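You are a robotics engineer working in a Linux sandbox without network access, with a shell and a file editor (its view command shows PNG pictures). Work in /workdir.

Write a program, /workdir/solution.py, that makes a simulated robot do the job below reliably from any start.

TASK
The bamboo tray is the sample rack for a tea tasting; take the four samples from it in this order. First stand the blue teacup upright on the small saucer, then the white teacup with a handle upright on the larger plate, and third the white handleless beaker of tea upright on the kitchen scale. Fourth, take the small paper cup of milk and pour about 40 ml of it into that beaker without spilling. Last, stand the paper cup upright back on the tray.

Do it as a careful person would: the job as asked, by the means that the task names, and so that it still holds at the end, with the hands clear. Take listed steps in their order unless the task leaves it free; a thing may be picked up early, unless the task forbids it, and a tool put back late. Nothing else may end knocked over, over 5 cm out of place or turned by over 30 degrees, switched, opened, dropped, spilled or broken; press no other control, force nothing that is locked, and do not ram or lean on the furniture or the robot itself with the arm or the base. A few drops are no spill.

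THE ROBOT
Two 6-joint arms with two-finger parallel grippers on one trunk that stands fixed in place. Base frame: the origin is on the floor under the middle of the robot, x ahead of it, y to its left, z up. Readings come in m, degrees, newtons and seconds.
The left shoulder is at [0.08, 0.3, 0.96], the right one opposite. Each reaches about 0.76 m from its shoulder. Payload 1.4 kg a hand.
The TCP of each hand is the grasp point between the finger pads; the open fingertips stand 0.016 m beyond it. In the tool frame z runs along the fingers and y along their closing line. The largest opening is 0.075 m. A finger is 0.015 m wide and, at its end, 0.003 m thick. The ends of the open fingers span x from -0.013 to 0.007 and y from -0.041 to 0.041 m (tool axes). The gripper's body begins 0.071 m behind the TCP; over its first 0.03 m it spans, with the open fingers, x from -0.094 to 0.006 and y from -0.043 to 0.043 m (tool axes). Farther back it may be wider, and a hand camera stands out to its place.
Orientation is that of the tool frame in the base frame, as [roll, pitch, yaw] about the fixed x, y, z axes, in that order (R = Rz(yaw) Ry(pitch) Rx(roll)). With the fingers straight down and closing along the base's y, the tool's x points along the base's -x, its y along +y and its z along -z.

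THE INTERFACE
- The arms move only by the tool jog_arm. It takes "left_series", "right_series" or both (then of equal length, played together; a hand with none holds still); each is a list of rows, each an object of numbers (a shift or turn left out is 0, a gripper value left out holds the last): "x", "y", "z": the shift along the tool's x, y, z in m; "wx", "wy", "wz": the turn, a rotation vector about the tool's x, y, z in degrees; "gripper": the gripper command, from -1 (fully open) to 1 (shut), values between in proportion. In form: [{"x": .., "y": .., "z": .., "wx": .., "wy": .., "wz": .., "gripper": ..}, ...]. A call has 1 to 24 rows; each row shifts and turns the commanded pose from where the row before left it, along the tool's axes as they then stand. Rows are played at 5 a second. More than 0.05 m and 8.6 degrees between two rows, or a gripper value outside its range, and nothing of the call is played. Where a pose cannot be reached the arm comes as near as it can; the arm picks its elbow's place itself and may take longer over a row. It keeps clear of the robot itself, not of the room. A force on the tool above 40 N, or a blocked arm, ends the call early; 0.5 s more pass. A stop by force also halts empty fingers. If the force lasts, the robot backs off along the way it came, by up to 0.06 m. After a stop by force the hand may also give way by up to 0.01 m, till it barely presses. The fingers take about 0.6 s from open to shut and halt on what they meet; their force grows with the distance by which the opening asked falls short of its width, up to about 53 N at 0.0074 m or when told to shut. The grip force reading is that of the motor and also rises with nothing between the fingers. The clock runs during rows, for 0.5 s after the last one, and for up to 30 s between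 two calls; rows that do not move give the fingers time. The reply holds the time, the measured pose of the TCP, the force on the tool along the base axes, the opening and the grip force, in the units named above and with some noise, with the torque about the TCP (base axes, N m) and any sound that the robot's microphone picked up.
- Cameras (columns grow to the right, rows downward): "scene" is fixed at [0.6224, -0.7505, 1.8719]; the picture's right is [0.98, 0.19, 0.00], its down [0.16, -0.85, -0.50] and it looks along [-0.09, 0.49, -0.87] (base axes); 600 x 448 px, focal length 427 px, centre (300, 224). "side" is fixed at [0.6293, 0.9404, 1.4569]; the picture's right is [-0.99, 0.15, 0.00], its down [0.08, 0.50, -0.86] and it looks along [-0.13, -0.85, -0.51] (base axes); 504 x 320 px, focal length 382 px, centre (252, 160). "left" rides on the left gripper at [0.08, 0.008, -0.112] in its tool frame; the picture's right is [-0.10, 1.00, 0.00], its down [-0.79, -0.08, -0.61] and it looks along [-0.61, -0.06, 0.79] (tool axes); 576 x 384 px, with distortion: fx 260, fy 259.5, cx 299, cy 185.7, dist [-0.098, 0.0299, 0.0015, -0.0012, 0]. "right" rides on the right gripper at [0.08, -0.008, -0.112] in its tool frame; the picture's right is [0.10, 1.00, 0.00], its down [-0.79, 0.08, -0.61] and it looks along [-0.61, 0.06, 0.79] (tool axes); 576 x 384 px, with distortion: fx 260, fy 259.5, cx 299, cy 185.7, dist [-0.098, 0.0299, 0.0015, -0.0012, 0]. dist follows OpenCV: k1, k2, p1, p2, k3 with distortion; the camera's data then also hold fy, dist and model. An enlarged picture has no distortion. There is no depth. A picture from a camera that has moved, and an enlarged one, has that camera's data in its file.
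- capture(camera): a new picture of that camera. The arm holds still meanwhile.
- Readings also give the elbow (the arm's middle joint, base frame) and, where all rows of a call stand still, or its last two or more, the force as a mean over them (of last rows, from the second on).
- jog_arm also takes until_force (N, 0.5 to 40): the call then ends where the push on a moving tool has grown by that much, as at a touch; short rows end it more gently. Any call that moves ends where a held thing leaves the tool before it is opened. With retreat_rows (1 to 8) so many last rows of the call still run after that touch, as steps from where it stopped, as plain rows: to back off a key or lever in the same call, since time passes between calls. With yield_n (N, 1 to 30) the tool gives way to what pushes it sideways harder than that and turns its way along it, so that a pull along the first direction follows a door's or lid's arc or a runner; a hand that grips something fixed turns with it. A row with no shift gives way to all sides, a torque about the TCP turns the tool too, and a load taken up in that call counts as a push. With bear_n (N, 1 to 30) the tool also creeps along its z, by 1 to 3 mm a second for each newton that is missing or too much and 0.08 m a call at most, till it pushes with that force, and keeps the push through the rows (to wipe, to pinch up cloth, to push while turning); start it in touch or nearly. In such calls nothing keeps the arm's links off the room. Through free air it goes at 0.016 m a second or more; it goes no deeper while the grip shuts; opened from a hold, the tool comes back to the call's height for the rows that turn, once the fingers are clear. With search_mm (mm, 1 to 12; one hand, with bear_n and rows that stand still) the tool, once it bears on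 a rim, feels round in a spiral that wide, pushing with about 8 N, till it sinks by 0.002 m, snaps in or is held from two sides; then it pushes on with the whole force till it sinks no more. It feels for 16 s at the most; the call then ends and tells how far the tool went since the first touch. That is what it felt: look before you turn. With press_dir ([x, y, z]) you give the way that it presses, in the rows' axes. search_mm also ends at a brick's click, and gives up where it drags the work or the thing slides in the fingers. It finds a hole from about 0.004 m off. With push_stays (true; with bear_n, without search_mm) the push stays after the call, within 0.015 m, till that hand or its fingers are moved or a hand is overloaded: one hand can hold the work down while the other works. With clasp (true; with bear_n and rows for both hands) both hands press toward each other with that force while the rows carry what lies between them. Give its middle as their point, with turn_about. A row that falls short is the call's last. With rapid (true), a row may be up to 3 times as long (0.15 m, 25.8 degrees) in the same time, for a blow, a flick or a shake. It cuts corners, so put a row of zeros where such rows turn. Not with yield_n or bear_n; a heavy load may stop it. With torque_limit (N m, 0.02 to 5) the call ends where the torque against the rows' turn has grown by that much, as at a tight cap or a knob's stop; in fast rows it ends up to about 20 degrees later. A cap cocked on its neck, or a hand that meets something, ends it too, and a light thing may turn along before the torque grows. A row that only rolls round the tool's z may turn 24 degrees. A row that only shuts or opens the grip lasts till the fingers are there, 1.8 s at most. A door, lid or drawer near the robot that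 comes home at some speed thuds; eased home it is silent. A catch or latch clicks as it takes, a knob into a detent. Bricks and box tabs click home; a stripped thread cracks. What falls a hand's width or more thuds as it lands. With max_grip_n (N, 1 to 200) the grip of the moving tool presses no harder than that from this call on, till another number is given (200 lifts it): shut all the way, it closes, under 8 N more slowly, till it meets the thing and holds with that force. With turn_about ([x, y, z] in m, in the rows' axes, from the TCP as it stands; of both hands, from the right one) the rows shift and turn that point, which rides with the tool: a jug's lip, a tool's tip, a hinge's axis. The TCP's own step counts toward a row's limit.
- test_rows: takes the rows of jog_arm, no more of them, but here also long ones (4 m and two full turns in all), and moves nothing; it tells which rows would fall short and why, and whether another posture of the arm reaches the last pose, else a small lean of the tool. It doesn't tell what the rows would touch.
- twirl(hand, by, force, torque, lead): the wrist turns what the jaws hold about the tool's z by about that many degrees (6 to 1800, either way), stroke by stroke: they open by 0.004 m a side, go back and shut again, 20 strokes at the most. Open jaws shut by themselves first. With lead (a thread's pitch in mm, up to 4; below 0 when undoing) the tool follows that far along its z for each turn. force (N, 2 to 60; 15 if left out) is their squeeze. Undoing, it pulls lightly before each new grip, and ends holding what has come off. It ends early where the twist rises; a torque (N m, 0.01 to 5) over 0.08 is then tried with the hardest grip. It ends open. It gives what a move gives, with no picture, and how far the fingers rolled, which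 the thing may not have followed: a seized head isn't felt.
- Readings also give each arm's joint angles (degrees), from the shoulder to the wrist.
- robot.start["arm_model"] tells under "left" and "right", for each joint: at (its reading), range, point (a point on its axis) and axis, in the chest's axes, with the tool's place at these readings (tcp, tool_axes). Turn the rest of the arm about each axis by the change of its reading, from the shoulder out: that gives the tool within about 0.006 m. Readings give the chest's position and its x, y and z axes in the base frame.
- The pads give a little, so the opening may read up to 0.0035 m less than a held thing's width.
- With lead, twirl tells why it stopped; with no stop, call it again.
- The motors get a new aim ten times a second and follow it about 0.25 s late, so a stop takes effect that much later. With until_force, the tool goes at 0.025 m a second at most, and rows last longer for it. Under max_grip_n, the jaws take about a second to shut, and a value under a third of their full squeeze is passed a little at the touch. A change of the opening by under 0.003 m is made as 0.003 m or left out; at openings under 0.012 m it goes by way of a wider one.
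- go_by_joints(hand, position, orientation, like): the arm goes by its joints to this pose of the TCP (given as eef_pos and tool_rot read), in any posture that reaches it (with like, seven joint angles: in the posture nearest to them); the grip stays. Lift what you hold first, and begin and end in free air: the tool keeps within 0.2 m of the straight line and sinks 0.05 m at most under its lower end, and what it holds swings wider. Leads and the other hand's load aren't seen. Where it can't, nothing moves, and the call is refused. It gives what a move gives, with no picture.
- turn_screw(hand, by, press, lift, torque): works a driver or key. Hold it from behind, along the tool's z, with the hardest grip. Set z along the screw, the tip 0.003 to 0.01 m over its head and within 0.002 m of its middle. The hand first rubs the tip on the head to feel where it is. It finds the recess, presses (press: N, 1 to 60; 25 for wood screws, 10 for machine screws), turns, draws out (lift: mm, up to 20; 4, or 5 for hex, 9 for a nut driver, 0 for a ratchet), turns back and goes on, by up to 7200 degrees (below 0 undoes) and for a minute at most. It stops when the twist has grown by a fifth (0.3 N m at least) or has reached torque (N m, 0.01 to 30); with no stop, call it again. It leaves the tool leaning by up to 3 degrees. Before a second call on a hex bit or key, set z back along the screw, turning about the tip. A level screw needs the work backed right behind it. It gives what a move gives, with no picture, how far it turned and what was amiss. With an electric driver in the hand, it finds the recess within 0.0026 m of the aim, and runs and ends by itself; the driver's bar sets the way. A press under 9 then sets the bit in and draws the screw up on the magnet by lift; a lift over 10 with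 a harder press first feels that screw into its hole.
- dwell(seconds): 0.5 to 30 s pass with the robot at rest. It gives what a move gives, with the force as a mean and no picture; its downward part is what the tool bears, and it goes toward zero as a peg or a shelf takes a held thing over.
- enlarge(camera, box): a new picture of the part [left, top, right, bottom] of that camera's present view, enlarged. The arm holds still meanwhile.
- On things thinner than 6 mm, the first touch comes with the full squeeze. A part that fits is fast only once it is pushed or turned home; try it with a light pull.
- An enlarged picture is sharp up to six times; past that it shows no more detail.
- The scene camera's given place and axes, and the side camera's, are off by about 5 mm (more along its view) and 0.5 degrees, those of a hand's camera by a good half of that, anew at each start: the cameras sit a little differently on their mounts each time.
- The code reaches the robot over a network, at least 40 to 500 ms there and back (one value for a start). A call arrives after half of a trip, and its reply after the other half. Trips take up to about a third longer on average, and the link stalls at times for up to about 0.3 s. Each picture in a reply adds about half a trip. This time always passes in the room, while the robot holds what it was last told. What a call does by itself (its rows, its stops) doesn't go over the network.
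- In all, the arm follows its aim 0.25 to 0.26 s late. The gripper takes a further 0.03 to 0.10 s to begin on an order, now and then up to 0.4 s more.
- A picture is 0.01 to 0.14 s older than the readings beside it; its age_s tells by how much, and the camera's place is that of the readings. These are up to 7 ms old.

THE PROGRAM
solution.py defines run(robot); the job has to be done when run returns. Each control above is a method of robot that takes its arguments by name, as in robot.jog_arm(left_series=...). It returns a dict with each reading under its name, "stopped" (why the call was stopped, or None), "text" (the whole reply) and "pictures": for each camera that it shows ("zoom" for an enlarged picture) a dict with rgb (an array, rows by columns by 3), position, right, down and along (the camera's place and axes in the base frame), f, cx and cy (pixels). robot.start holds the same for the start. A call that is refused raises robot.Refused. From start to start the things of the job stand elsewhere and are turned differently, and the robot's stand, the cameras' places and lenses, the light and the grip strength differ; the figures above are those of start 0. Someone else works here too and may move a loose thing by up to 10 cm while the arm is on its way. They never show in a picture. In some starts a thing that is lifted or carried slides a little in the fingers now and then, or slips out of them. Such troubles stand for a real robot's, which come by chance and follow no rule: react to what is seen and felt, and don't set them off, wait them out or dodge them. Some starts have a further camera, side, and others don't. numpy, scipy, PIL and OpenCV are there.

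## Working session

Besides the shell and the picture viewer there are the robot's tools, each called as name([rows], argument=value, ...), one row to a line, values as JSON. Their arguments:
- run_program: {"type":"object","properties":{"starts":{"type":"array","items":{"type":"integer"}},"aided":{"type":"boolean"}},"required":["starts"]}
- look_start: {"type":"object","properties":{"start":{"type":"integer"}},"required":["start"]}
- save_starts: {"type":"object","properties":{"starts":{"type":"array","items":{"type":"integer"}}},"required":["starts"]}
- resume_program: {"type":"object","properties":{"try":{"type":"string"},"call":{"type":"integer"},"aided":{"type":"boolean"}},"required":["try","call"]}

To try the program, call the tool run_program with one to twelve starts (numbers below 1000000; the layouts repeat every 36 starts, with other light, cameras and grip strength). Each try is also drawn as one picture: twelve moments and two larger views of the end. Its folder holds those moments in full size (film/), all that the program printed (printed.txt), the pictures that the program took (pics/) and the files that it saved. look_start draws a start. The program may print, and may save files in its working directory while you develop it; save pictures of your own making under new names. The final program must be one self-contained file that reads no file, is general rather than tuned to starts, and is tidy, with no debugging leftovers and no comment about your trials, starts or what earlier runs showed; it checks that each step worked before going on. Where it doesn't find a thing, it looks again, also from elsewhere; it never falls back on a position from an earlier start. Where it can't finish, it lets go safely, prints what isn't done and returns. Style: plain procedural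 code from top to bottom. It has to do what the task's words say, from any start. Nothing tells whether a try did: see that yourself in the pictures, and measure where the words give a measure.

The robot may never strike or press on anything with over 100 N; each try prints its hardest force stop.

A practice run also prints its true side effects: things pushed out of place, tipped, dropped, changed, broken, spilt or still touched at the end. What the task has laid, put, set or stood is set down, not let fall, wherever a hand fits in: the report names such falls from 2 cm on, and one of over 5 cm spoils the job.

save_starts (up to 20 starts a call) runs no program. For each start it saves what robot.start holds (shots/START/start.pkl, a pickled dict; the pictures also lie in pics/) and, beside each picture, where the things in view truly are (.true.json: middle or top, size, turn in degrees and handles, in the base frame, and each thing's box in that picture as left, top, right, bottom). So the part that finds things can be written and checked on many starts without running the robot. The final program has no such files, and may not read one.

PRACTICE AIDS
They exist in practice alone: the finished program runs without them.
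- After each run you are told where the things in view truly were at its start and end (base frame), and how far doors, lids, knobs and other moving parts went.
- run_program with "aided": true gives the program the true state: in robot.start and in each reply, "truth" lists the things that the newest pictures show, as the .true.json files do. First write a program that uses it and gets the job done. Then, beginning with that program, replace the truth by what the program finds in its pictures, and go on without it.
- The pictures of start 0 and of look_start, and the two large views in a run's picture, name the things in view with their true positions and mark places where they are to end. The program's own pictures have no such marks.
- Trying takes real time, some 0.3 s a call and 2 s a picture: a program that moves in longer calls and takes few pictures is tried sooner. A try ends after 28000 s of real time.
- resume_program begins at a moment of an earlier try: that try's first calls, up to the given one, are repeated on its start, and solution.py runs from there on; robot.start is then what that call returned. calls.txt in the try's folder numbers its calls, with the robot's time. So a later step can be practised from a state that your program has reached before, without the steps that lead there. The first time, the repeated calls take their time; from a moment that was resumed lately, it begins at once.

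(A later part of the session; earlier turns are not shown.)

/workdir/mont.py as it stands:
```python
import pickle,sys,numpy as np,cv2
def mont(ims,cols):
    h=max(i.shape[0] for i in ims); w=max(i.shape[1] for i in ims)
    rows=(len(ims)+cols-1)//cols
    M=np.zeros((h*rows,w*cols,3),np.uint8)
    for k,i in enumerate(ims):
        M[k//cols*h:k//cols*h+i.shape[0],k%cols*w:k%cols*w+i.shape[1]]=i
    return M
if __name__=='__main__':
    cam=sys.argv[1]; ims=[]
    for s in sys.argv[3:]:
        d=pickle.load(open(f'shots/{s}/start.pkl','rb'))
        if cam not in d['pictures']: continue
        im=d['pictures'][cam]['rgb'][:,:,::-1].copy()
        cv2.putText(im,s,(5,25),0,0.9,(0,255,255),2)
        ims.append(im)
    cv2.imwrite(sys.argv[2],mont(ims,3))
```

View /workdir/v/a.png

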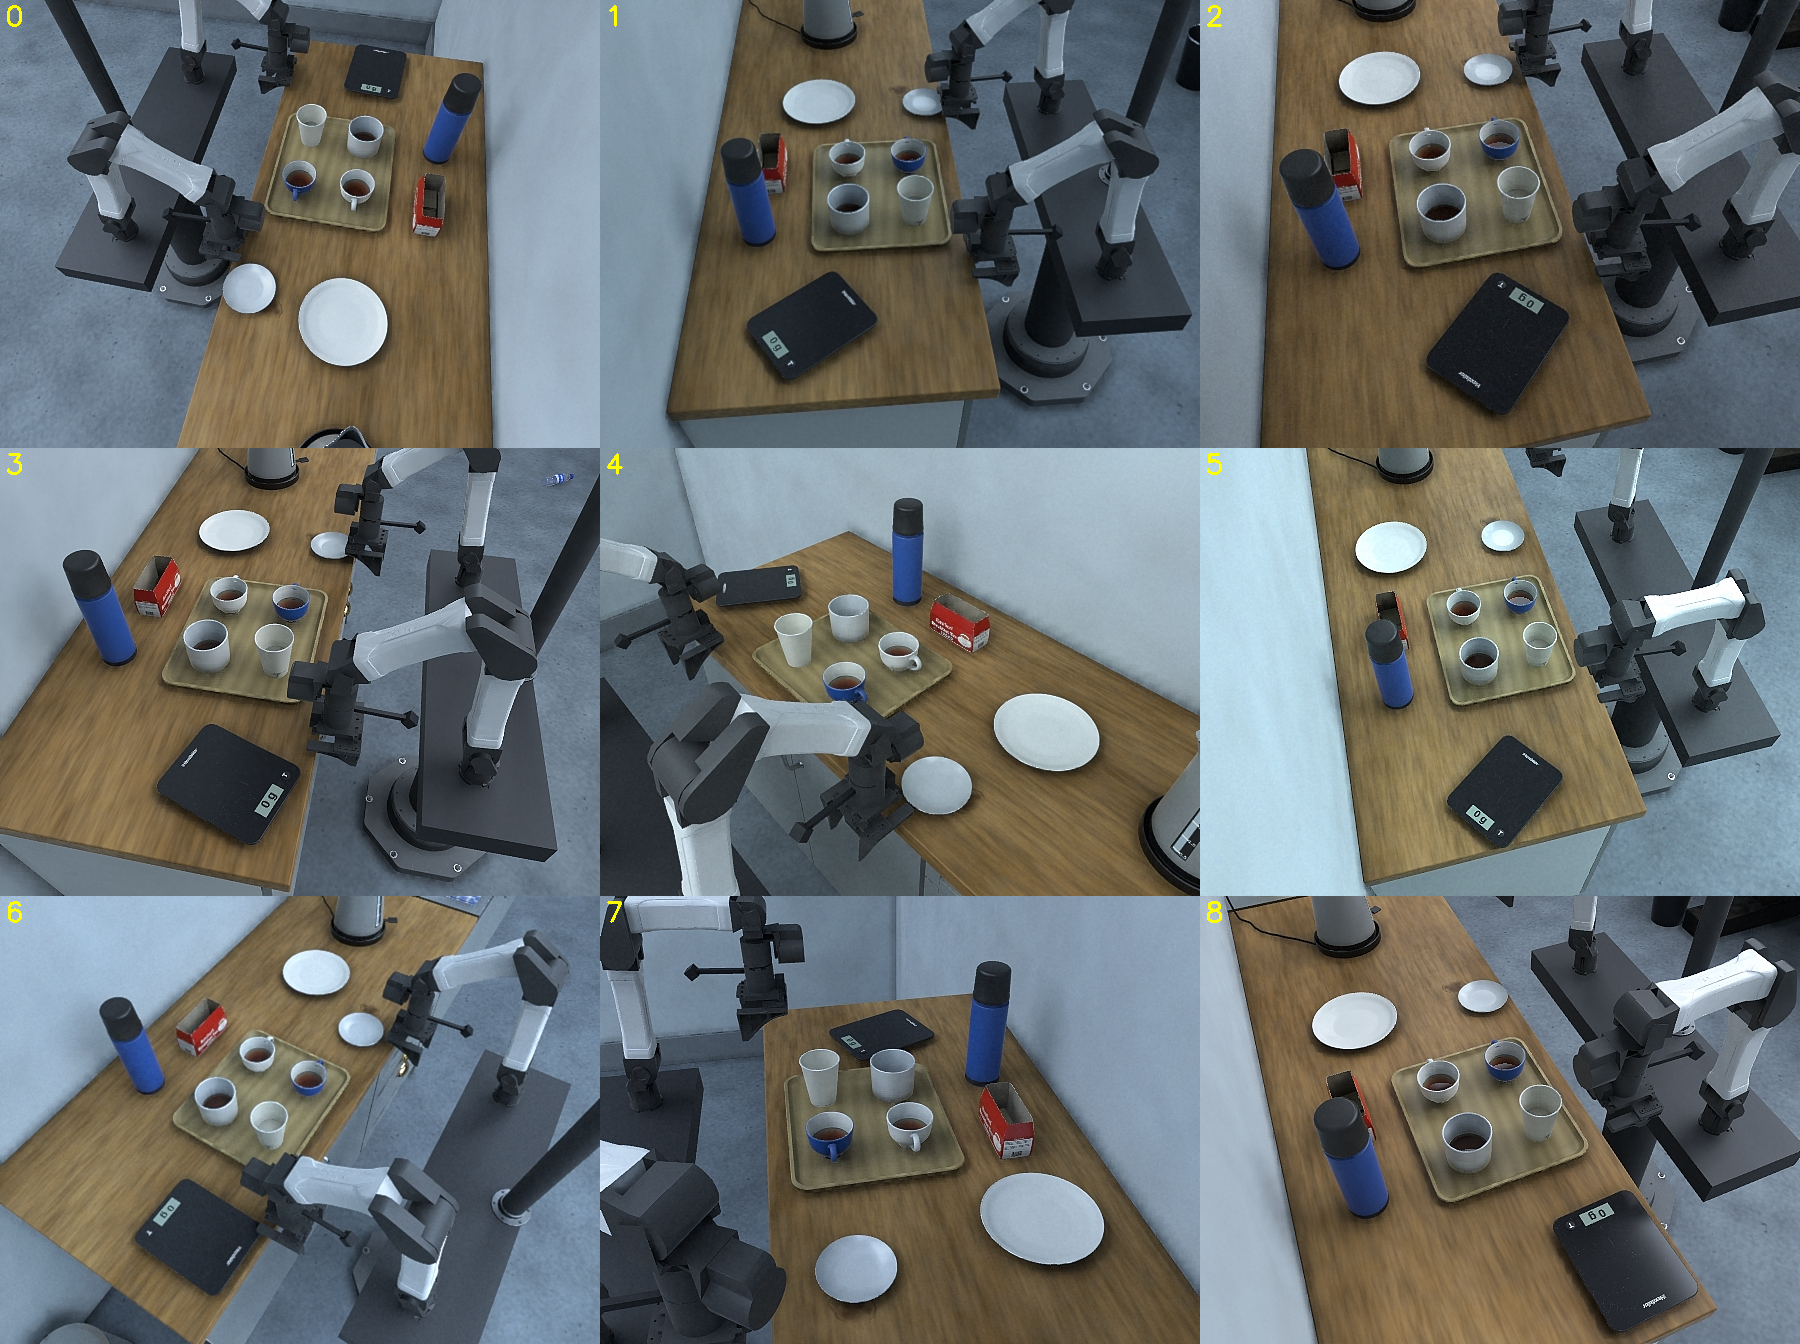

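View /workdir/v/b.png

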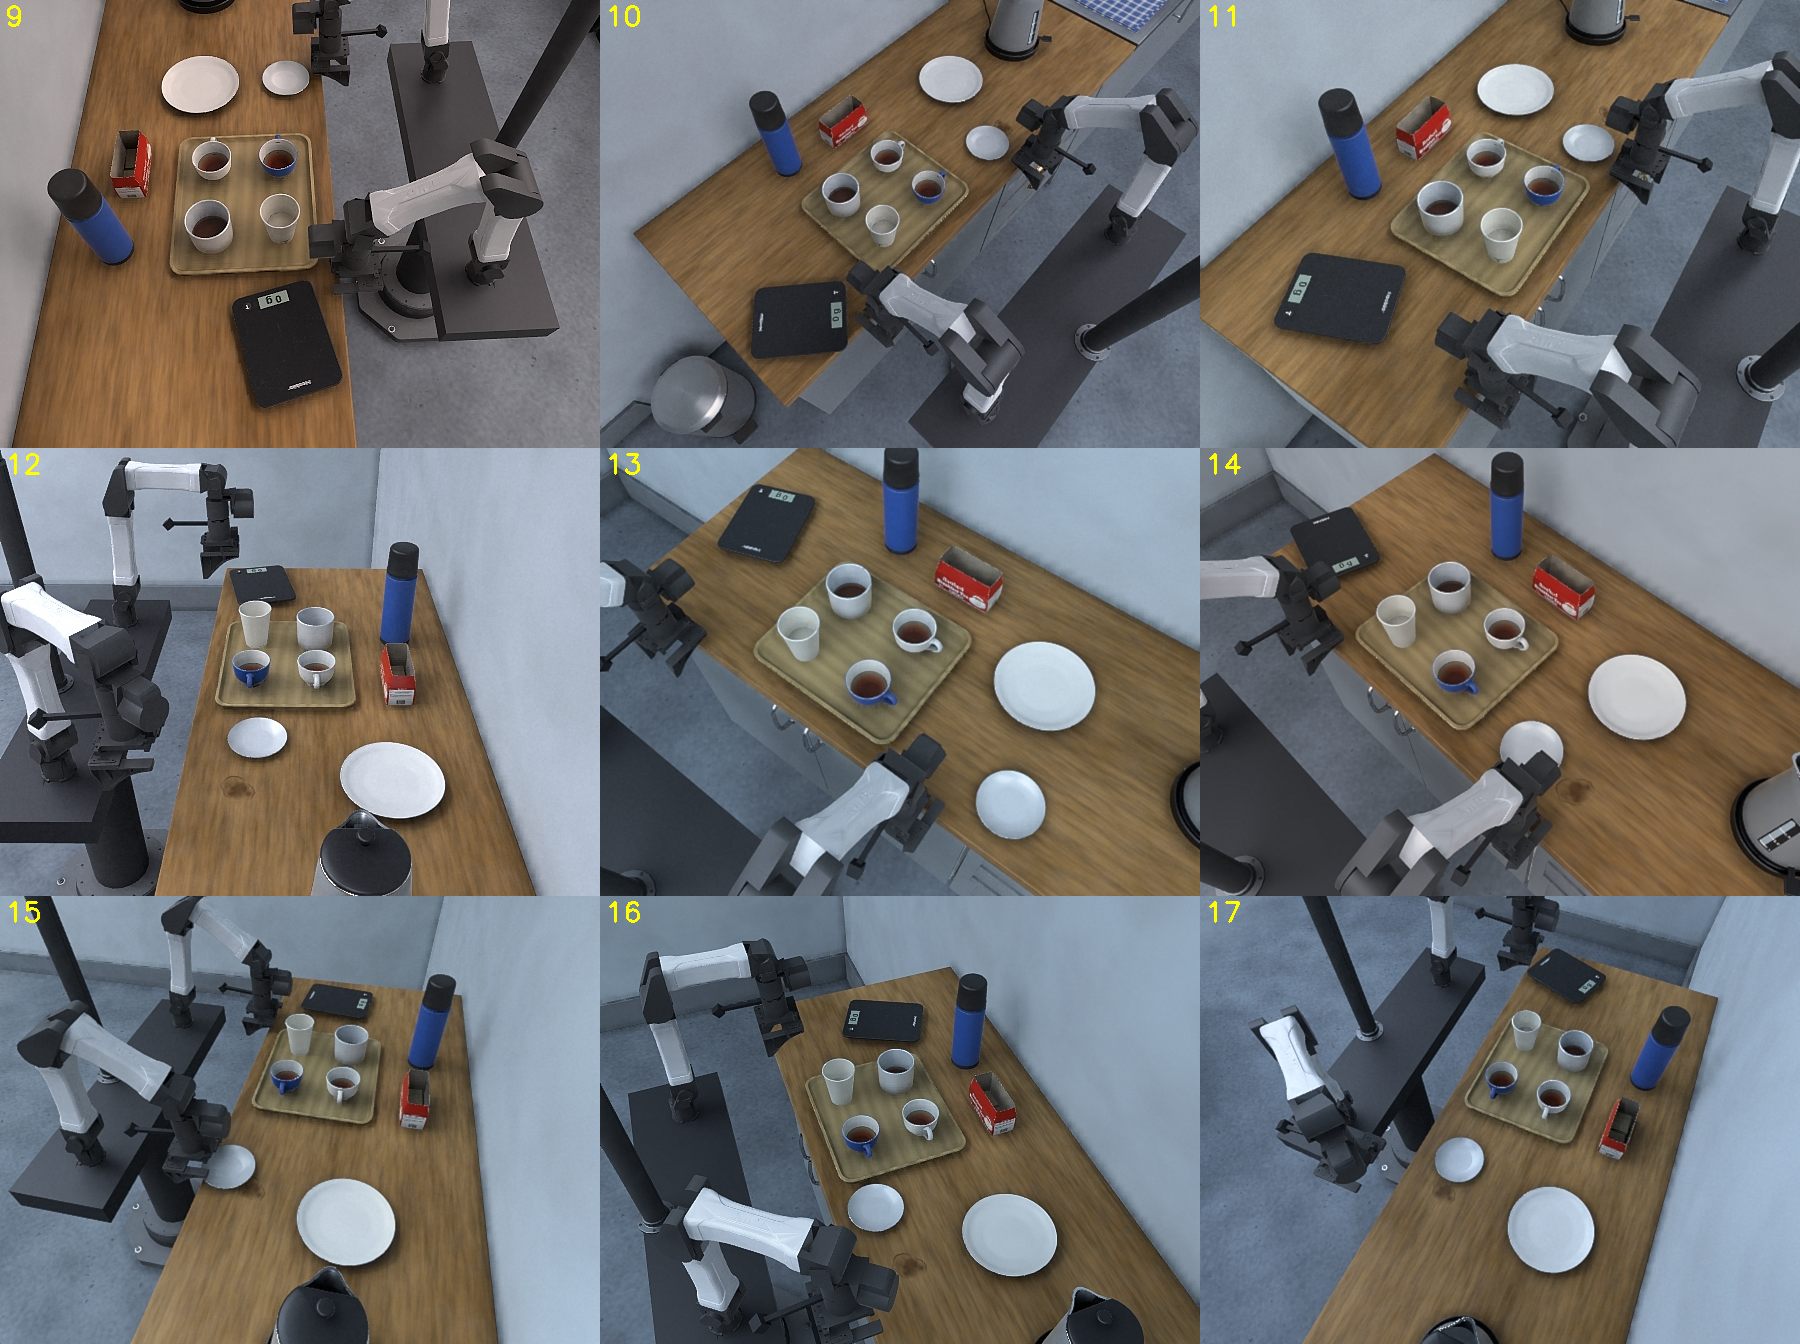

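```bash
cd /workdir; cat > solution.py <<'E'
import numpy as np, time
def run(robot):
    s=robot.start
    print([k for k in s])
    print(s.get('truth'))
    print([m for m in dir(robot) if not m.startswith('_')])
    for cam,box in [('side',[170,105,270,180]),('side',[290,120,400,230]),('scene',[275,95,390,215]),('scene',[340,35,420,105]),('scene',[160,180,290,320])]:
        r=robot.enlarge(camera=cam,box=box)
        print(r['text']); print({c:{a:(b if a!='rgb' else b.shape) for a,b in p.items()} for c,p in r['pictures'].items()})
    r=robot.jog_arm(left_series=[{'z':-0.04}]*5,right_series=[{'z':-0.04}]*5)
    print(r['text'], list(r['pictures']), list(r))
    r=robot.jog_arm(left_series=[{'wy':-8}]*8,right_series=[{'wy':-8}]*8)
    print(r['text'], list(r['pictures']))
    r=robot.test_rows(left_series=[{'z':0.5}])
    print(r['text'], list(r))
    r=robot.capture(camera='left')
    print(r['text'], list(r['pictures']))
    r=robot.capture(camera='right')
    r=robot.capture(camera='scene')
    r=robot.enlarge(camera='scene',box=[160,100,340,280])
    r=robot.capture(camera='side')
    r=robot.enlarge(camera='left',box=[200,100,400,300])
    print({c:{a:(b if a!='rgb' else b.shape) for a,b in p.items()} for c,p in r['pictures'].items()})
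E
```

```text
(no output)
```

run_program(starts=[0], aided=true)

```text
start 0: the program ran to its end; ended at 7 s after 14 calls; force stops 0; side effects: none; picture: runs/002_start0/film.png
truly, at the start (base frame, m): teacup middle [0.5, -0.122, 0.947], turned -90.0 degrees; saucer middle [0.44, -0.416, 0.918], turned -84.0 degrees; teacup middle [0.65, -0.122, 0.947], turned -90.0 degrees; side plate middle [0.666, -0.452, 0.92], turned 138.0 degrees; china beaker middle [0.65, 0.06, 0.955], turned 90.0 degrees; kitchen scale middle [0.654, 0.374, 0.919], turned -4.0 degrees; small paper cup middle [0.5, 0.06, 0.965], turned 90.0 degrees; bamboo tray middle [0.58, -0.03, 0.918], turned 90.0 degrees; left crockery cupboard door middle [0.427, 0.254, 0.51], turned to 0.0 degrees (shut 0.0, open 108.0); kitchen scale tare button middle [0.703, 0.284, 0.929], slid to -0.0 (shut 0.0, open 0.002); right crockery cupboard door middle [0.427, -0.194, 0.51], turned to 0.0 degrees (shut 0.0, open 108.0)
truly, at the end (base frame, m): teacup middle [0.5, -0.122, 0.947], turned -90.0 degrees; saucer middle [0.44, -0.416, 0.918], turned -84.0 degrees; teacup middle [0.65, -0.122, 0.947], turned -90.0 degrees; side plate middle [0.666, -0.452, 0.92], turned 138.0 degrees; china beaker middle [0.65, 0.06, 0.955], turned 90.0 degrees; kitchen scale middle [0.654, 0.374, 0.919], turned -4.0 degrees; small paper cup middle [0.5, 0.06, 0.965], turned 90.0 degrees; bamboo tray middle [0.58, -0.03, 0.918], turned 90.0 degrees; kitchen scale tare button middle [0.703, 0.284, 0.929], slid to -0.0 (shut 0.0, open 0.002)
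truly, parts that move: left crockery cupboard door turns from 0 (shut) to 108 (open) degrees: 0 at the start, 0 to 0 on the way, 0 at the end; kitchen scale tare button slides from 0 (shut) to 2 (open) mm: -0 at the start, -0 to -0 on the way, -0 at the end; right crockery cupboard door turns from 0 (shut) to 108 (open) degrees: 0 at the start, 0 to 0 on the way, 0 at the end
ulder); short by 0.01 m and 0.0 degrees)
right_eef_pos: [0.3083, -0.3023, 1.0348]
right_tool_rot: [-179.5, 1.3, -179.9]
right_contact_force: [-4.9, -0.7, -5.1]
right_torque: [-0.02, -0.13, 0.02]
right_width: 0.075
right_gripper_force: 0.1
right_joint angles: [-0.2, 4.4, 0.0, 87.4, 87.0, 90.5, -0.3]
right_elbow: [0.1001, -0.3, 1.2228]
right hand out of reach, approached as far as the arm can: row 4 (row 4: joint 4 at its end (1 is at the shoulder); short by 0.009 m and 0.0 degrees)
left joints allow a turn about the tool's z of: [120.0, -120.0]
right joints allow a turn about the tool's z of: [120.0, -120.0]
chest position: [-0.0, 0.0, 0.9601]
chest axes: [[1.0, 0.0, 0.0], [0.0, 1.0, 0.0], [0.0, 0.0, 1.0]] [] ['stopped', 'text', 't', 'left_eef_pos', 'left_tool_rot', 'left_contact_force', 'left_torque', 'left_width', 'left_gripper_force', 'left_joint angles', 'left_elbow', 'left hand out of reach, approached as far as the arm can', 'right_eef_pos', 'right_tool_rot', 'right_contact_force', 'right_torque', 'right_width', 'right_gripper_force', 'right_joint angles', 'right_elbow', 'right hand out of reach, approached as far as the arm can', "left joints allow a turn about the tool's z of", "right joints allow a turn about the tool's z of", 'chest position', 'chest axes', 'truth', 'pictures']
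t: 5.1
left_eef_pos: [0.3057, 0.2984, 1.0376]
left_tool_rot: [-179.1, 64.4, -180.0]
left_contact_force: [0.3, -0.2, 4.9]
left_torque: [0.06, 0.13, 0.02]
left_width: 0.075
left_gripper_force: 0.1
left_joint angles: [-0.5, -54.6, 0.0, 142.7, 27.5, 88.7, -0.2]
left_elbow: [-0.1347, 0.2982, 1.1128]
right_eef_pos: [0.3048, -0.3013, 1.0374]
right_tool_rot: [-179.5, 64.5, -179.6]
right_contact_force: [0.0, -0.1, 3.3]
right_torque: [0.01, 0.11, 0.01]
right_width: 0.075
right_gripper_force: 0.1
right_joint angles: [-0.5, -54.9, 0.0, 142.8, 27.5, 89.7, -0.4]
right_elbow: [-0.1358, -0.298, 1.1121]
left joints allow a turn about the tool's z of: [120.0, -120.0]
right joints allow a turn about the tool's z of: [120.0, -120.0]
chest position: [-0.0, 0.0, 0.9601]
chest axes: [[1.0, 0.0, 0.0], [0.0, 1.0, 0.0], [0.0, 0.0, 1.0]] []
every row is in reach ['stopped', 'text', 'every row is in reach', 'truth', 'pictures']
taken ['left']
{'zoom': {'position': array([0.1702, 0.3078, 1.012 ]), 'right': array([0.0514, 0.9954, 0.0805]), 'down': array([-0.2141, -0.0678,  0.9745]), 'along': array([ 0.9754, -0.0673,  0.2096]), 'f': 483.8, 'cx': 285.5, 'cy': 164.2, 'age_s': 0.032, 'rgb': (384, 576, 3)}}
```

```bash
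cd /workdir; ls -R runs/002_start0; cat runs/002_start0/calls.txt | cut -c1-200; head -c 5000 runs/002_start0/printed.txt | tail -c 3200; cd runs/002_start0/pics; python3 -c "
import sys;sys.path.insert(0,'/workdir')
from mont import mont
import cv2,glob
f=sorted(glob.glob('*.png'));print(f)
cv2.imwrite('/workdir/v/a.png',mont([cv2.imread(x) for x in f if not x.startswith('000')],3))"
```

```text
runs/002_start0:
calls.txt
film
film.png
pics
printed.txt
solution.py

runs/002_start0/film:
00_0s.png
01_0s.png
02_5s.png
03_5s.png
04_5s.png
05_5s.png
06_6s.png
07_6s.png
08_6s.png
09_6s.png
10_7s.png
11_7s.png

runs/002_start0/pics:
000_left.json
000_left.png
000_right.json
000_right.png
000_scene.json
000_scene.png
000_side.json
000_side.png
001_zoom.json
001_zoom.png
002_zoom.json
002_zoom.png
003_zoom.json
003_zoom.png
004_zoom.json
004_zoom.png
005_zoom.json
005_zoom.png
010_left.json
010_left.png
011_right.json
011_right.png
012_scene.json
012_scene.png
013_zoom.json
013_zoom.png
014_side.json
014_side.png
015_zoom.json
015_zoom.png
1 0.2 s enlarge
2 0.4 s enlarge
3 0.7 s enlarge
4 1.0 s enlarge
5 1.2 s enlarge
6 2.8 s jog_arm
7 5.1 s jog_arm
8 5.2 s test_rows
9 5.5 s capture
10 5.7 s capture
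11 6.0 s capture
12 6.2 s enlarge
13 6.5 s capture
14 6.8 s enlarge
'name': 'kitchen scale tare button', 'centre': [0.703, 0.284, 0.929], 'handles': [[0.703, 0.284, 0.931]], 'moves': 'slides', 'axis': [0.0, 0.0, -1.0], 'now': -0.0, 'shut_open': [0.0, 0.002]}, {'name': 'right crockery cupboard door', 'centre': [0.427, -0.194, 0.51], 'handles': [[0.378, -0.017, 0.747]], 'moves': 'turns', 'axis': [0.0, 0.0, 1.0], 'pivot': [0.418, -0.418, 0.509], 'now': 0.0, 'shut_open': [0.0, 108.0]}]
['Refused', 'start']
4.27 times; it has an f, cx and cy of its own
{'zoom': {'position': array([0.6293, 0.9404, 1.4569]), 'right': array([-0.988 ,  0.1542,  0.    ]), 'down': array([ 0.0786,  0.5039, -0.8602]), 'along': array([-0.1326, -0.8499, -0.51  ]), 'f': 1629.5, 'cx': 388.5, 'cy': 234.7, 'age_s': 0.085, 'rgb': (320, 504, 3)}}
2.91 times; it has an f, cx and cy of its own
{'zoom': {'position': array([0.6293, 0.9404, 1.4569]), 'right': array([-0.988 ,  0.1542,  0.    ]), 'down': array([ 0.0786,  0.5039, -0.8602]), 'along': array([-0.1326, -0.8499, -0.51  ]), 'f': 1111.0, 'cx': -18.5, 'cy': 116.4, 'age_s': 0.068, 'rgb': (320, 504, 3)}}
3.73 times; it has an f, cx and cy of its own
{'zoom': {'position': array([ 0.6224, -0.7505,  1.8719]), 'right': array([0.982 , 0.1889, 0.    ]), 'down': array([ 0.1637, -0.8508, -0.4993]), 'along': array([-0.0943,  0.4903, -0.8664]), 'f': 1595.5, 'cx': 178.7, 'cy': 481.6, 'age_s': 0.087, 'rgb': (448, 600, 3)}}
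6.40 times; it has an f, cx and cy of its own
{'zoom': {'position': array([ 0.6224, -0.7505,  1.8719]), 'right': array([0.982 , 0.1889, 0.    ]), 'down': array([ 0.1637, -0.8508, -0.4993]), 'along': array([-0.0943,  0.4903, -0.8664]), 'f': 2735.2, 'cx': -212.0, 'cy': 1209.6, 'age_s': 0.111, 'rgb': (448, 600, 3)}}
3.20 times; it has an f, cx and cy of its own
{'zoom': {'position': array([ 0.6224, -0.7505,  1.8719]), 'right': array([0.982 , 0.1889, 0.    ]), 'down': array([ 0.1637, -0.8508, -0.4993]), 'along': array([-0.0943,  0.4903, -0.8664]), 'f': 1367.6, 'cx': 540.0, 'cy': 140.8, 'age_s': 0.094, 'rgb': (448, 600, 3)}}
t: 2.8
left_eef_pos: [0.3063, 0.2975, 1.0339]
left_tool_rot: [-179.7, 0.5, 179.3]
left_contact_force: [-2.5, 0.0, -2.9]
left_torque: [0.0, -0.06, -0.02]
left_width: 0.075
left_gripper_force: 0.1
left_joint angles: [0.4, 4.7, 0.0, 87.2, 87.6, 89.7, -0.3]
left_elbow: [0.102, 0.3, 1.223]
left hand out of reach, approached as far as the arm can: row 4 (row 4: joint 4 at its end (1 is at the shoulder); short by 0.01 m and 0.0 degrees)
right_eef_pos: [0.3083, -0.3023, 1.0348]
right_tool_rot: [-179.5, 1.3, -179.9]
right_contact_force: [-4.9, -0.7, -5.1]
right_torque: [-0.02, -0.13, 0.02]
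right_width: 0.075
right_gripper_force: 0.1
right_joint angles: [-0.2, 4.4, 0.0, 87.4, 87.0, 90.5, -0.3]
right_elbow: [0.1001, -0.3, 1.2228]
right hand out of reach, approached as far as the arm can: row 4 (row 4: joint 4 at its end (1 is at the shoulder); short by 0.009 m and 0.0 degrees)
left joints allow a turn about the tool's z of: [120.0, -120.0]
right joints allow a turn about the tool's z of: [120.0, -120.0]
chest position: [-0.0, 0.0, 0.9601]
chest axes: [[1.0, 0.0, 0.0], [0.0, 1.0, 0.0], [0.0, 0.0, 1.0]] [] ['stopped', 'text', 't', 'left_eef_pos', 'left_tool_rot', 'left_contact_force', 'l['000_left.png', '000_right.png', '000_scene.png', '000_side.png', '001_zoom.png', '002_zoom.png', '003_zoom.png', '004_zoom.png', '005_zoom.png', '010_left.png', '011_right.png', '012_scene.png', '013_zoom.png', '014_side.png', '015_zoom.png']
```

View /workdir/v/a.png

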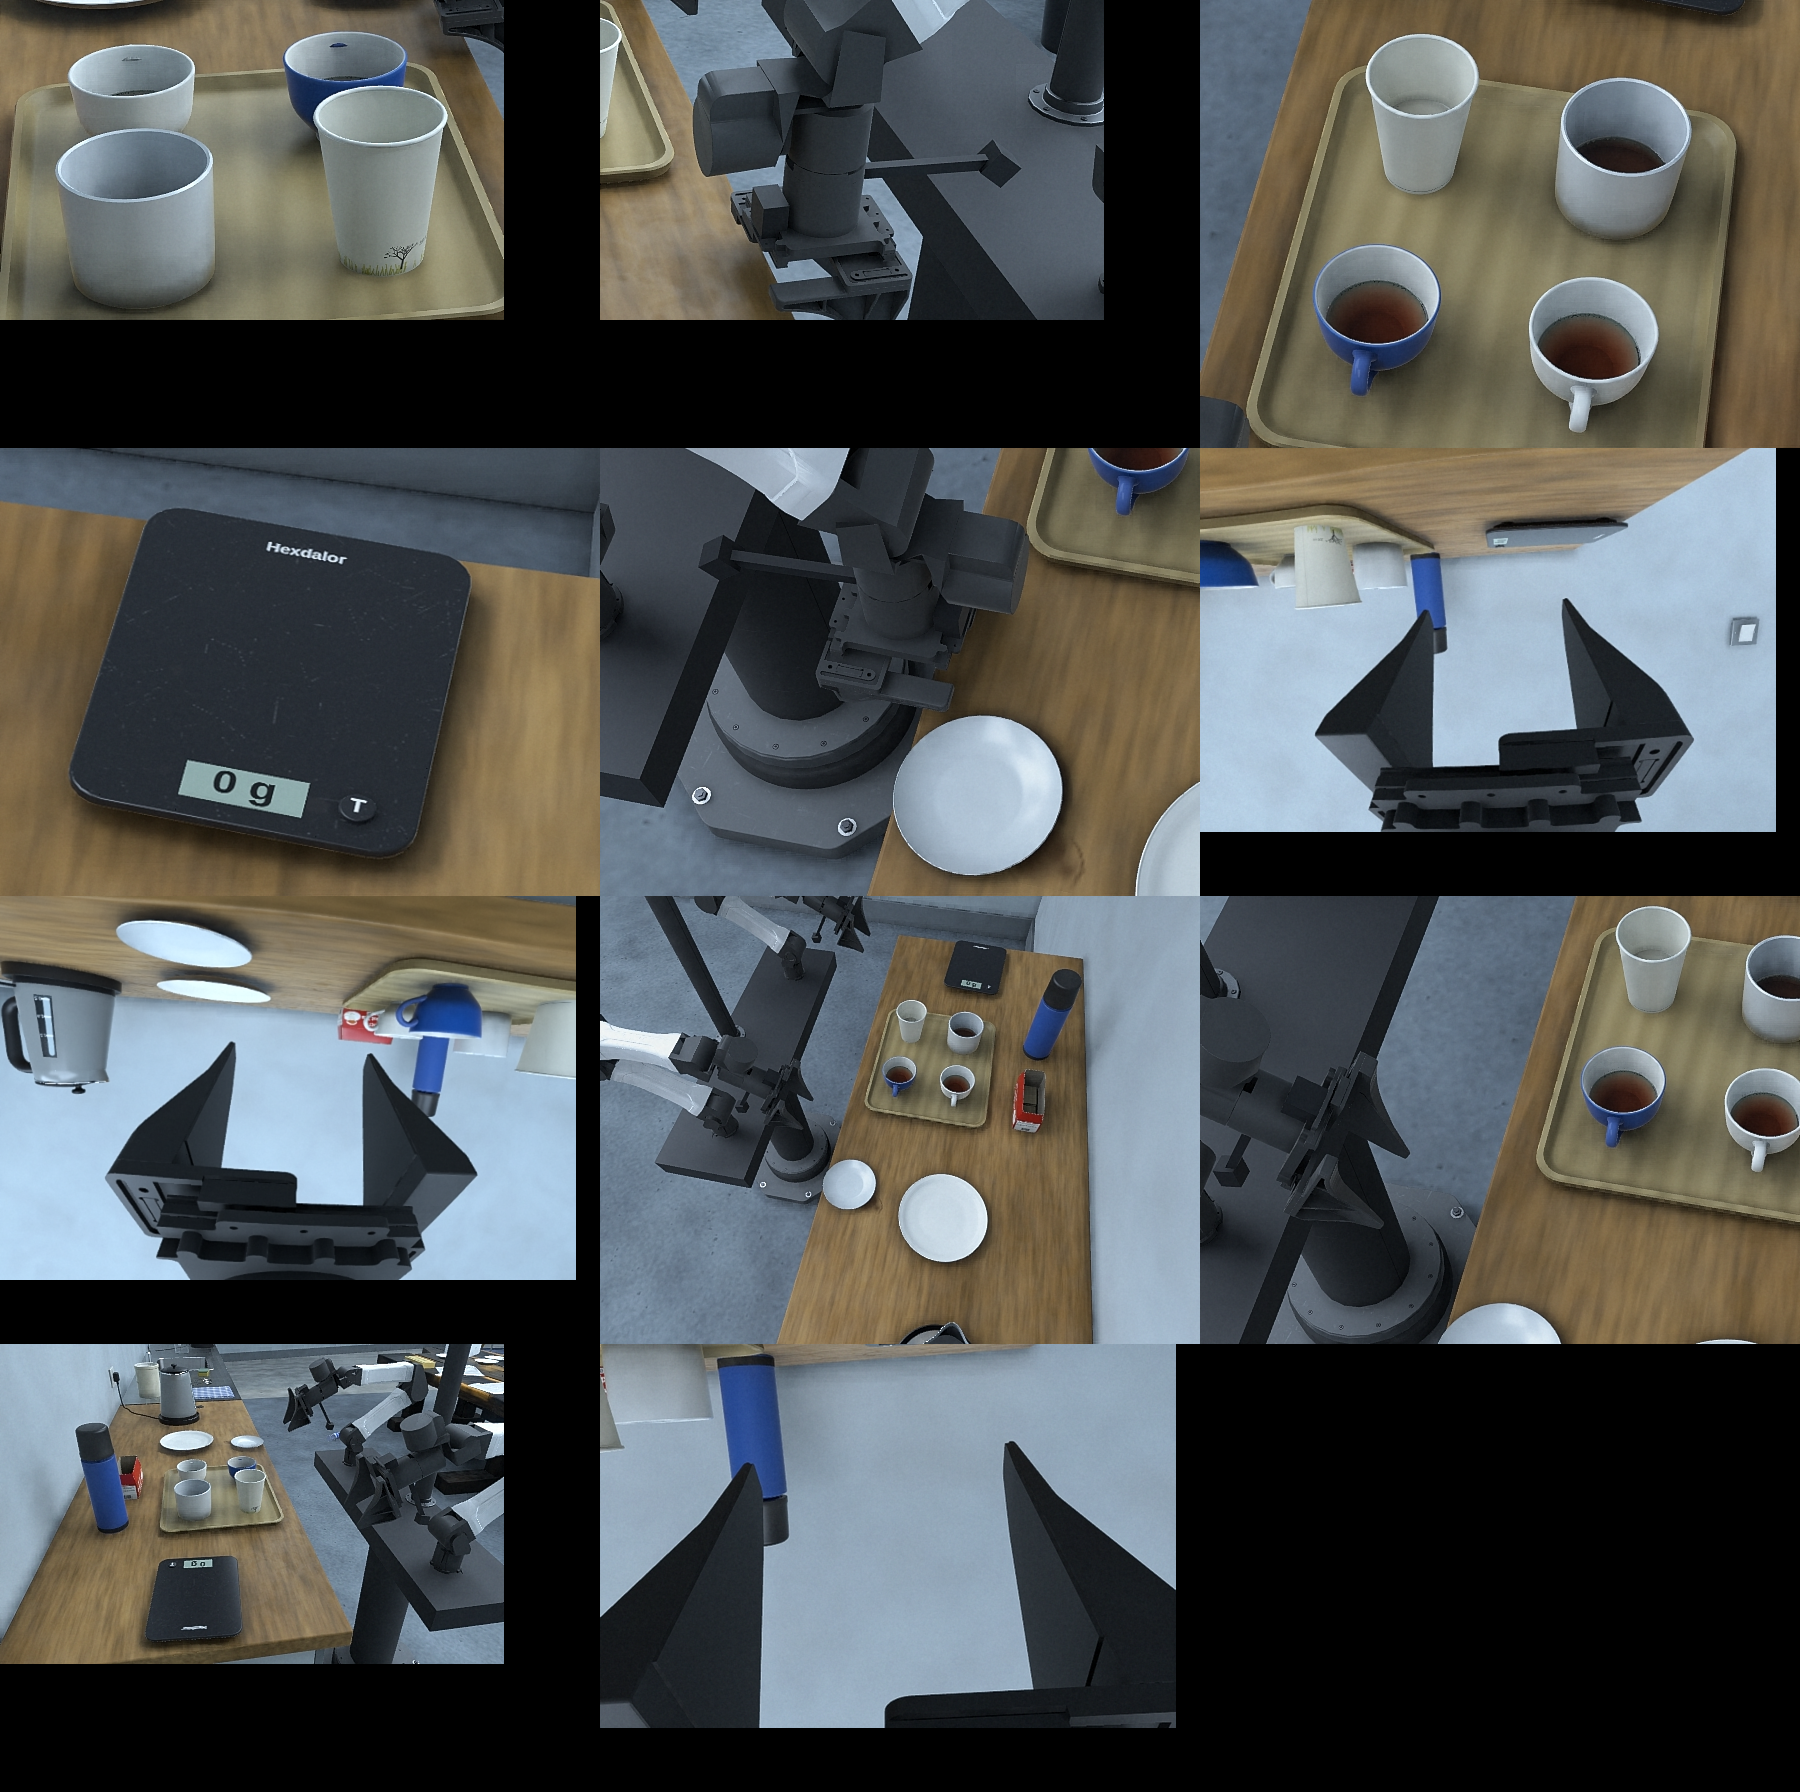

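```bash
cd /workdir
cat > solution.py <<'E'
import numpy as np, time, pickle
from scipy.spatial.transform import Rotation as Rot
def tool(az,pitch):
    a,t=np.radians([az,pitch])
    z=np.array([np.cos(t)*np.cos(a),np.cos(t)*np.sin(a),-np.sin(t)]); y=np.array([-np.sin(a),np.cos(a),0])
    return np.column_stack([np.cross(y,z),y,z])
def pose(r,h): return np.array(r[h+'_eef_pos']),Rot.from_euler('xyz',r[h+'_tool_rot'],degrees=True).as_matrix()
def rows(p0,R0,p1,R1,step=0.03,turn=6):
    w=Rot.from_matrix(R0.T@R1).as_rotvec()
    n=int(max(1,np.ceil(np.linalg.norm(p1-p0)/step),np.ceil(np.degrees(np.linalg.norm(w))/turn)))
    out=[];R=R0
    for i in range(n):
        d=R.T@(p1-p0)/n; R=R@Rot.from_rotvec(w/n).as_matrix()
        out.append(dict(zip(['x','y','z','wx','wy','wz'],map(float,[*d,*np.degrees(w/n)]))))
    return out
def run(robot):
    cmd={h:pose(robot.start,h) for h in ('left','right')}
    log=[]
    def show(r,h):
        p,R=pose(r,h)
        print(h,r['t'],'cmd',cmd[h][0].round(4),'err mm',((p-cmd[h][0])*1000).round(1),'deg',np.degrees(Rot.from_matrix(R@cmd[h][1].T).as_rotvec()).round(1),r[h+'_contact_force'],r[h+'_joint angles'],r['stopped'],[k for k in r if 'reach' in k])
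    def go(h,p,R):
        p=np.array(p,float)
        r=robot.jog_arm(**{h+'_series':rows(*cmd[h],p,R)})
        cmd[h]=(p,R); show(r,h); return r
    def snap(h,r):
        c=robot.capture(camera=h); log.append((h,r,c['pictures'][h]))
    for h,s in (('left',1),('right',-1)):
        go(h,[0.305,s*0.3,1.0],tool(0,90))
        go(h,[0.33,s*0.3,1.12],tool(0,55))
    h='right'
    for i in range(3):
        r=robot.jog_arm(right_series=[{}]*2); show(r,h)
    for p,az,t in [([0.42,-0.2,1.12],25,60),([0.46,-0.18,1.06],20,55),([0.43,-0.17,1.0],20,45),([0.43,-0.17,1.12],20,45),([0.58,-0.2,1.12],15,40),([0.6,-0.17,1.06],15,35),([0.6,-0.4,1.06],-10,40),([0.38,-0.35,1.08],-20,60)]:
        r=go(h,p,tool(az,t)); snap(h,r)
    for i in range(3):
        r=go(h,cmd[h][0]+[0,0.002,0],cmd[h][1])
    for i in range(3):
        r=go(h,cmd[h][0]+[0,0,0.002],cmd[h][1])
    for i in range(3):
        r=go(h,cmd[h][0]+[0,0,-0.002],cmd[h][1])
    h='left'
    for p,az,t in [([0.42,0.15,1.12],-25,60),([0.43,0.12,1.06],-30,50),([0.43,0.12,1.0],-30,40),([0.43,0.12,1.12],-30,40),([0.58,0.17,1.12],-20,40),([0.6,0.16,1.06],-25,35),([0.6,0.16,1.0],-35,35),([0.58,0.35,1.06],5,40)]:
        r=go(h,p,tool(az,t)); snap(h,r)
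    for cam,box in [('side',[170,125,215,185]),('side',[225,105,270,175]),('scene',[275,150,325,210]),('scene',[335,160,385,220]),('scene',[290,100,340,150])]:
        r=robot.enlarge(camera=cam,box=box); log.append((cam,r,r['pictures']['zoom']))
    pickle.dump(log,open('log.pkl','wb'))
E
fc-list | head -20; find / -name "*.ttf" 2>/dev/null | head -20; python3 -c "import PIL; print(PIL.__version__)"; which gcc g++
```

```text
12.3.0bash: fc-list: command not found
which: no gcc in (/usr/local/sbin:/usr/local/bin:/usr/sbin:/usr/bin:/sbin:/bin)
which: no g++ in (/usr/local/sbin:/usr/local/bin:/usr/sbin:/usr/bin:/sbin:/bin)
```

run_program(starts=[0], aided=true)

```text
start 0: the program ran to its end; ended at 51 s after 53 calls; force stops 0; side effects: none; picture: runs/003_start0/film.png
truly, at the start (base frame, m): teacup middle [0.5, -0.122, 0.947], turned -90.0 degrees; saucer middle [0.44, -0.416, 0.918], turned -84.0 degrees; teacup middle [0.65, -0.122, 0.947], turned -90.0 degrees; side plate middle [0.666, -0.452, 0.92], turned 138.0 degrees; china beaker middle [0.65, 0.06, 0.955], turned 90.0 degrees; kitchen scale middle [0.654, 0.374, 0.919], turned -4.0 degrees; small paper cup middle [0.5, 0.06, 0.965], turned 90.0 degrees; bamboo tray middle [0.58, -0.03, 0.918], turned 90.0 degrees; left crockery cupboard door middle [0.427, 0.254, 0.51], turned to 0.0 degrees (shut 0.0, open 108.0); kitchen scale tare button middle [0.703, 0.284, 0.929], slid to -0.0 (shut 0.0, open 0.002); right crockery cupboard door middle [0.427, -0.194, 0.51], turned to 0.0 degrees (shut 0.0, open 108.0)
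truly, at the end (base frame, m): teacup middle [0.5, -0.122, 0.947], turned -90.0 degrees; saucer middle [0.44, -0.416, 0.918], turned -84.0 degrees; teacup middle [0.65, -0.122, 0.947], turned -90.0 degrees; side plate middle [0.666, -0.452, 0.92], turned 138.0 degrees; china beaker middle [0.65, 0.06, 0.955], turned 90.0 degrees; kitchen scale middle [0.654, 0.374, 0.919], turned -4.0 degrees; small paper cup middle [0.5, 0.06, 0.965], turned 90.0 degrees; bamboo tray middle [0.58, -0.03, 0.918], turned 90.0 degrees; kitchen scale tare button middle [0.703, 0.284, 0.929], slid to -0.0 (shut 0.0, open 0.002); vacuum flask middle [0.858, 0.08, 1.036], turned -90.0 degrees; flask cup middle [0.858, 0.08, 1.142], turned -90.0 degrees
truly, parts that move: left crockery cupboard door turns from 0 (shut) to 108 (open) degrees: 0 at the start, 0 to 0 on the way, 0 at the end; kitchen scale tare button slides from 0 (shut) to 2 (open) mm: -0 at the start, -0 to -0 on the way, -0 at the end; right crockery cupboard door turns from 0 (shut) to 108 (open) degrees: 0 at the start, 0 to 0 on the way, 0 at the end; kettle lid turns from 0 (shut) to 82 (open) degrees: -0 at the start, -0 to -0 on the way, -0 at the end
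, 66.8, 96.4, 11.1] None []
right 27.1 cmd [ 0.38  -0.348  1.08 ] err mm [3.5 0.8 0.7] deg [-0.1 -0.2  0.2] [0.5, -1.6, -0.6] [-6.5, -2.4, 0.0, 86.0, 66.8, 96.6, 11.6] None []
right 28.0 cmd [ 0.38  -0.346  1.08 ] err mm [3.8 0.7 0.5] deg [-0.  -0.3  0.3] [1.5, -0.9, 0.7] [-6.1, -2.4, 0.0, 86.0, 66.8, 96.8, 11.9] None []
right 28.9 cmd [ 0.38  -0.344  1.08 ] err mm [ 3.3  0.3 -0.4] deg [-0.  -0.1  0.2] [2.6, -1.1, 2.5] [-5.8, -2.5, 0.0, 86.3, 66.8, 96.9, 12.2] None []
right 29.8 cmd [ 0.38  -0.344  1.082] err mm [ 2.3  0.4 -2.8] deg [0.1 0.2 0.3] [0.1, -0.9, -1.3] [-5.8, -2.4, 0.0, 86.3, 67.1, 96.9, 12.2] None []
right 30.7 cmd [ 0.38  -0.344  1.084] err mm [ 1.2  1.3 -3.1] deg [-0.   0.2  0.3] [-2.4, -1.4, -3.8] [-5.6, -2.4, 0.0, 85.7, 67.7, 97.0, 12.3] None []
right 31.6 cmd [ 0.38  -0.344  1.086] err mm [ 1.6  0.9 -2.5] deg [-0.   0.   0.2] [-1.6, -0.4, -2.0] [-5.7, -2.4, 0.0, 85.2, 67.9, 97.0, 12.3] None []
right 32.5 cmd [ 0.38  -0.344  1.084] err mm [ 1.5  1.1 -0.4] deg [-0.   0.   0.2] [0.5, -0.5, 1.9] [-5.7, -2.4, 0.0, 85.2, 67.9, 97.0, 12.3] None []
right 33.4 cmd [ 0.38  -0.344  1.082] err mm [ 0.9  1.1 -0.2] deg [0.  0.3 0.3] [1.7, -0.4, 2.4] [-5.7, -2.4, 0.0, 85.6, 67.9, 97.0, 12.3] None []
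right 34.3 cmd [ 0.38  -0.344  1.08 ] err mm [ 0.9  0.9 -1.1] deg [0.1 0.4 0.2] [2.4, 0.3, 2.6] [-5.7, -2.5, 0.0, 86.2, 67.5, 97.0, 12.3] None []
left 36.1 cmd [0.42 0.15 1.12] err mm [3. 2. 1.] deg [-0.3 -0.8  0.6] [-5.5, 3.4, -6.7] [21.9, 16.4, 0.0, 54.6, 78.2, 88.8, -2.2] None []
left 37.7 cmd [0.43 0.12 1.06] err mm [ 0.8  2.4 -1.5] deg [0.1 0.7 0.6] [6.0, -2.5, 5.1] [24.7, 5.6, 0.0, 86.8, 48.4, 86.8, -3.5] None []
left 39.3 cmd [0.43 0.12 1.  ] err mm [-0.6 -0.4 -1.7] deg [0.2 0.6 0. ] [5.5, -2.2, 2.4] [24.8, -2.6, 0.0, 114.5, 18.9, 86.0, -3.3] None []
left 41.4 cmd [0.43 0.12 1.12] err mm [0.3 0.8 0.2] deg [-0.1 -0.3  0. ] [-4.9, 1.7, -6.2] [24.5, -0.6, 0.0, 85.0, 45.4, 85.9, -3.5] None []
left 43.6 cmd [0.58 0.17 1.12] err mm [-2.6 -2.   4.5] deg [-0.1 -0.4 -0.3] [-11.9, 2.1, -8.4] [13.0, 32.1, 0.0, 41.1, 56.5, 84.4, -4.8] None []
left 45.2 cmd [0.6  0.16 1.06] err mm [ 0.1 -1.7 -5.8] deg [0.2 1.  0.1] [6.3, -1.1, 3.7] [12.2, 27.9, 0.0, 67.1, 31.8, 79.6, -7.3] None []
left 46.8 cmd [0.6  0.16 1.  ] err mm [-1.9 -2.9  4.3] deg [-0.1 -0.3  0.4] [2.0, -0.5, 2.3] [10.1, 27.6, 0.0, 79.4, 20.3, 70.2, -14.6] None []
left 49.1 cmd [0.58 0.35 1.06] err mm [ 1.9 -4.8 -2.8] deg [ 0.2  0.3 -0.8] [1.5, -0.6, -0.1] [-5.0, 22.3, 0.0, 71.9, 36.1, 89.5, -0.8] None []
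```

```bash
cd /workdir; head -17 runs/003_start0/printed.txt; ls runs/003_start0; cd runs/003_start0; python3 -c "
import sys;sys.path.insert(0,'/workdir')
from mont import mont
import cv2,pickle
L=pickle.load(open('log.pkl','rb'))
ims=[cv2.resize(l[2]['rgb'][::-1,::-1,::-1],None,fx=.75,fy=.75,interpolation=cv2.INTER_AREA) for l in L[:16]]
cv2.imwrite('/workdir/v/a.png',mont(ims,4))
cv2.imwrite('/workdir/v/b.png',mont([l[2]['rgb'][:,:,::-1] for l in L[16:]],3))"
```

```text
left 1.5 cmd [0.305 0.3   1.   ] err mm [ 0.1 -1.5 -4.5] deg [-0.3  0.5 -0.4] [0.0, -0.7, -2.3] [0.2, 4.3, 0.0, 96.7, 79.6, 89.7, -0.3] None []
left 3.4 cmd [0.33 0.3  1.12] err mm [-1.4 -1.3 -5.7] deg [ 0.   1.1 -0.2] [-0.8, 0.4, -4.4] [0.3, -15.1, 0.0, 89.5, 71.7, 90.0, 0.0] None []
right 4.9 cmd [ 0.305 -0.3    1.   ] err mm [ 0.4 -1.5 -2.8] deg [-0.1  0.3  0.1] [-4.0, 0.4, -3.6] [-0.2, 4.1, 0.0, 96.5, 79.7, 90.1, -0.3] None []
right 6.7 cmd [ 0.33 -0.3   1.12] err mm [-2.9 -1.2 -4. ] deg [0.1 1.3 0.1] [0.5, -1.0, -1.5] [-0.4, -15.0, 0.0, 88.9, 72.4, 89.7, -0.3] None []
right 7.8 cmd [ 0.33 -0.3   1.12] err mm [-2.9 -1.2 -4. ] deg [0.1 1.3 0.1] [-0.5, -0.7, -1.4] [-0.4, -15.0, 0.0, 88.9, 72.4, 89.7, -0.3] None []
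right 8.9 cmd [ 0.33 -0.3   1.12] err mm [-2.9 -1.2 -3.9] deg [0.1 1.3 0.1] [-0.3, -1.0, -1.3] [-0.4, -15.0, 0.0, 88.9, 72.4, 89.7, -0.3] None []
right 10.0 cmd [ 0.33 -0.3   1.12] err mm [-2.9 -1.2 -3.8] deg [0.1 1.3 0.1] [-0.9, -0.1, -1.4] [-0.4, -15.0, 0.0, 88.9, 72.4, 89.7, -0.3] None []
right 11.9 cmd [ 0.42 -0.2   1.12] err mm [ 0.9 -1.1  2.4] deg [-0.  -0.3 -0.6] [-6.9, -2.9, -8.9] [14.2, 12.9, 0.0, 58.6, 78.6, 85.0, -9.0] None []
right 13.4 cmd [ 0.46 -0.18  1.06] err mm [ 1.3 -0.9  0. ] deg [0.2 0.6 0.2] [4.2, -0.4, 3.1] [15.7, 12.1, 0.0, 76.9, 56.7, 87.2, -3.4] None []
right 14.9 cmd [ 0.43 -0.17  1.  ] err mm [ 3.   0.7 -0.6] deg [-0.3  0.8  0.4] [5.8, 0.9, 3.7] [19.0, -2.6, 0.0, 111.3, 27.1, 89.0, -1.0] None []
right 16.9 cmd [ 0.43 -0.17  1.12] err mm [-1.4  0.1 -2.8] deg [0.  0.  0.4] [-4.0, -2.0, -4.9] [19.2, -0.4, 0.0, 82.2, 53.2, 89.2, -0.8] None []
right 19.1 cmd [ 0.58 -0.2   1.12] err mm [-0.7  3.   3. ] deg [ 0.  -0.6 -0.1] [0.6, 1.3, -0.5] [10.4, 29.4, 0.0, 46.0, 54.0, 86.6, -2.9] None []
right 20.7 cmd [ 0.6  -0.17  1.06] err mm [ 1.2 -0.3 -4. ] deg [-0.1  0.6  0.4] [9.6, 1.8, 4.5] [13.0, 26.4, 0.0, 69.4, 29.9, 88.1, -1.3] None []
right 23.3 cmd [ 0.6  -0.4   1.06] err mm [-2.1  1.8 -0.9] deg [-0.2 -0.3  0.6] [-0.9, 0.8, -1.7] [-10.5, 27.8, 0.0, 63.9, 38.0, 89.3, -0.8] None []
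right 26.0 cmd [ 0.38 -0.35  1.08] err mm [3.4 0.3 0.6] deg [-0.1 -0.3  0.2] [-1.9, -1.0, -2.4] [-7.0, -2.4, 0.0, 86.0, 66.8, 96.4, 11.1] None []
right 27.1 cmd [ 0.38  -0.348  1.08 ] err mm [3.5 0.8 0.7] deg [-0.1 -0.2  0.2] [0.5, -1.6, -0.6] [-6.5, -2.4, 0.0, 86.0, 66.8, 96.6, 11.6] None []
right 28.0 cmd [ 0.38  -0.346  1.08 ] err mm [3.8 0.7 0.5] deg [-0.  -0.3  0.3] [1.5, -0.9, 0.7] [-6.1, -2.4, 0.0, 86.0, 66.8, 96.8, 11.9] None []
calls.txt
film
film.png
log.pkl
pics
printed.txt
solution.py
```

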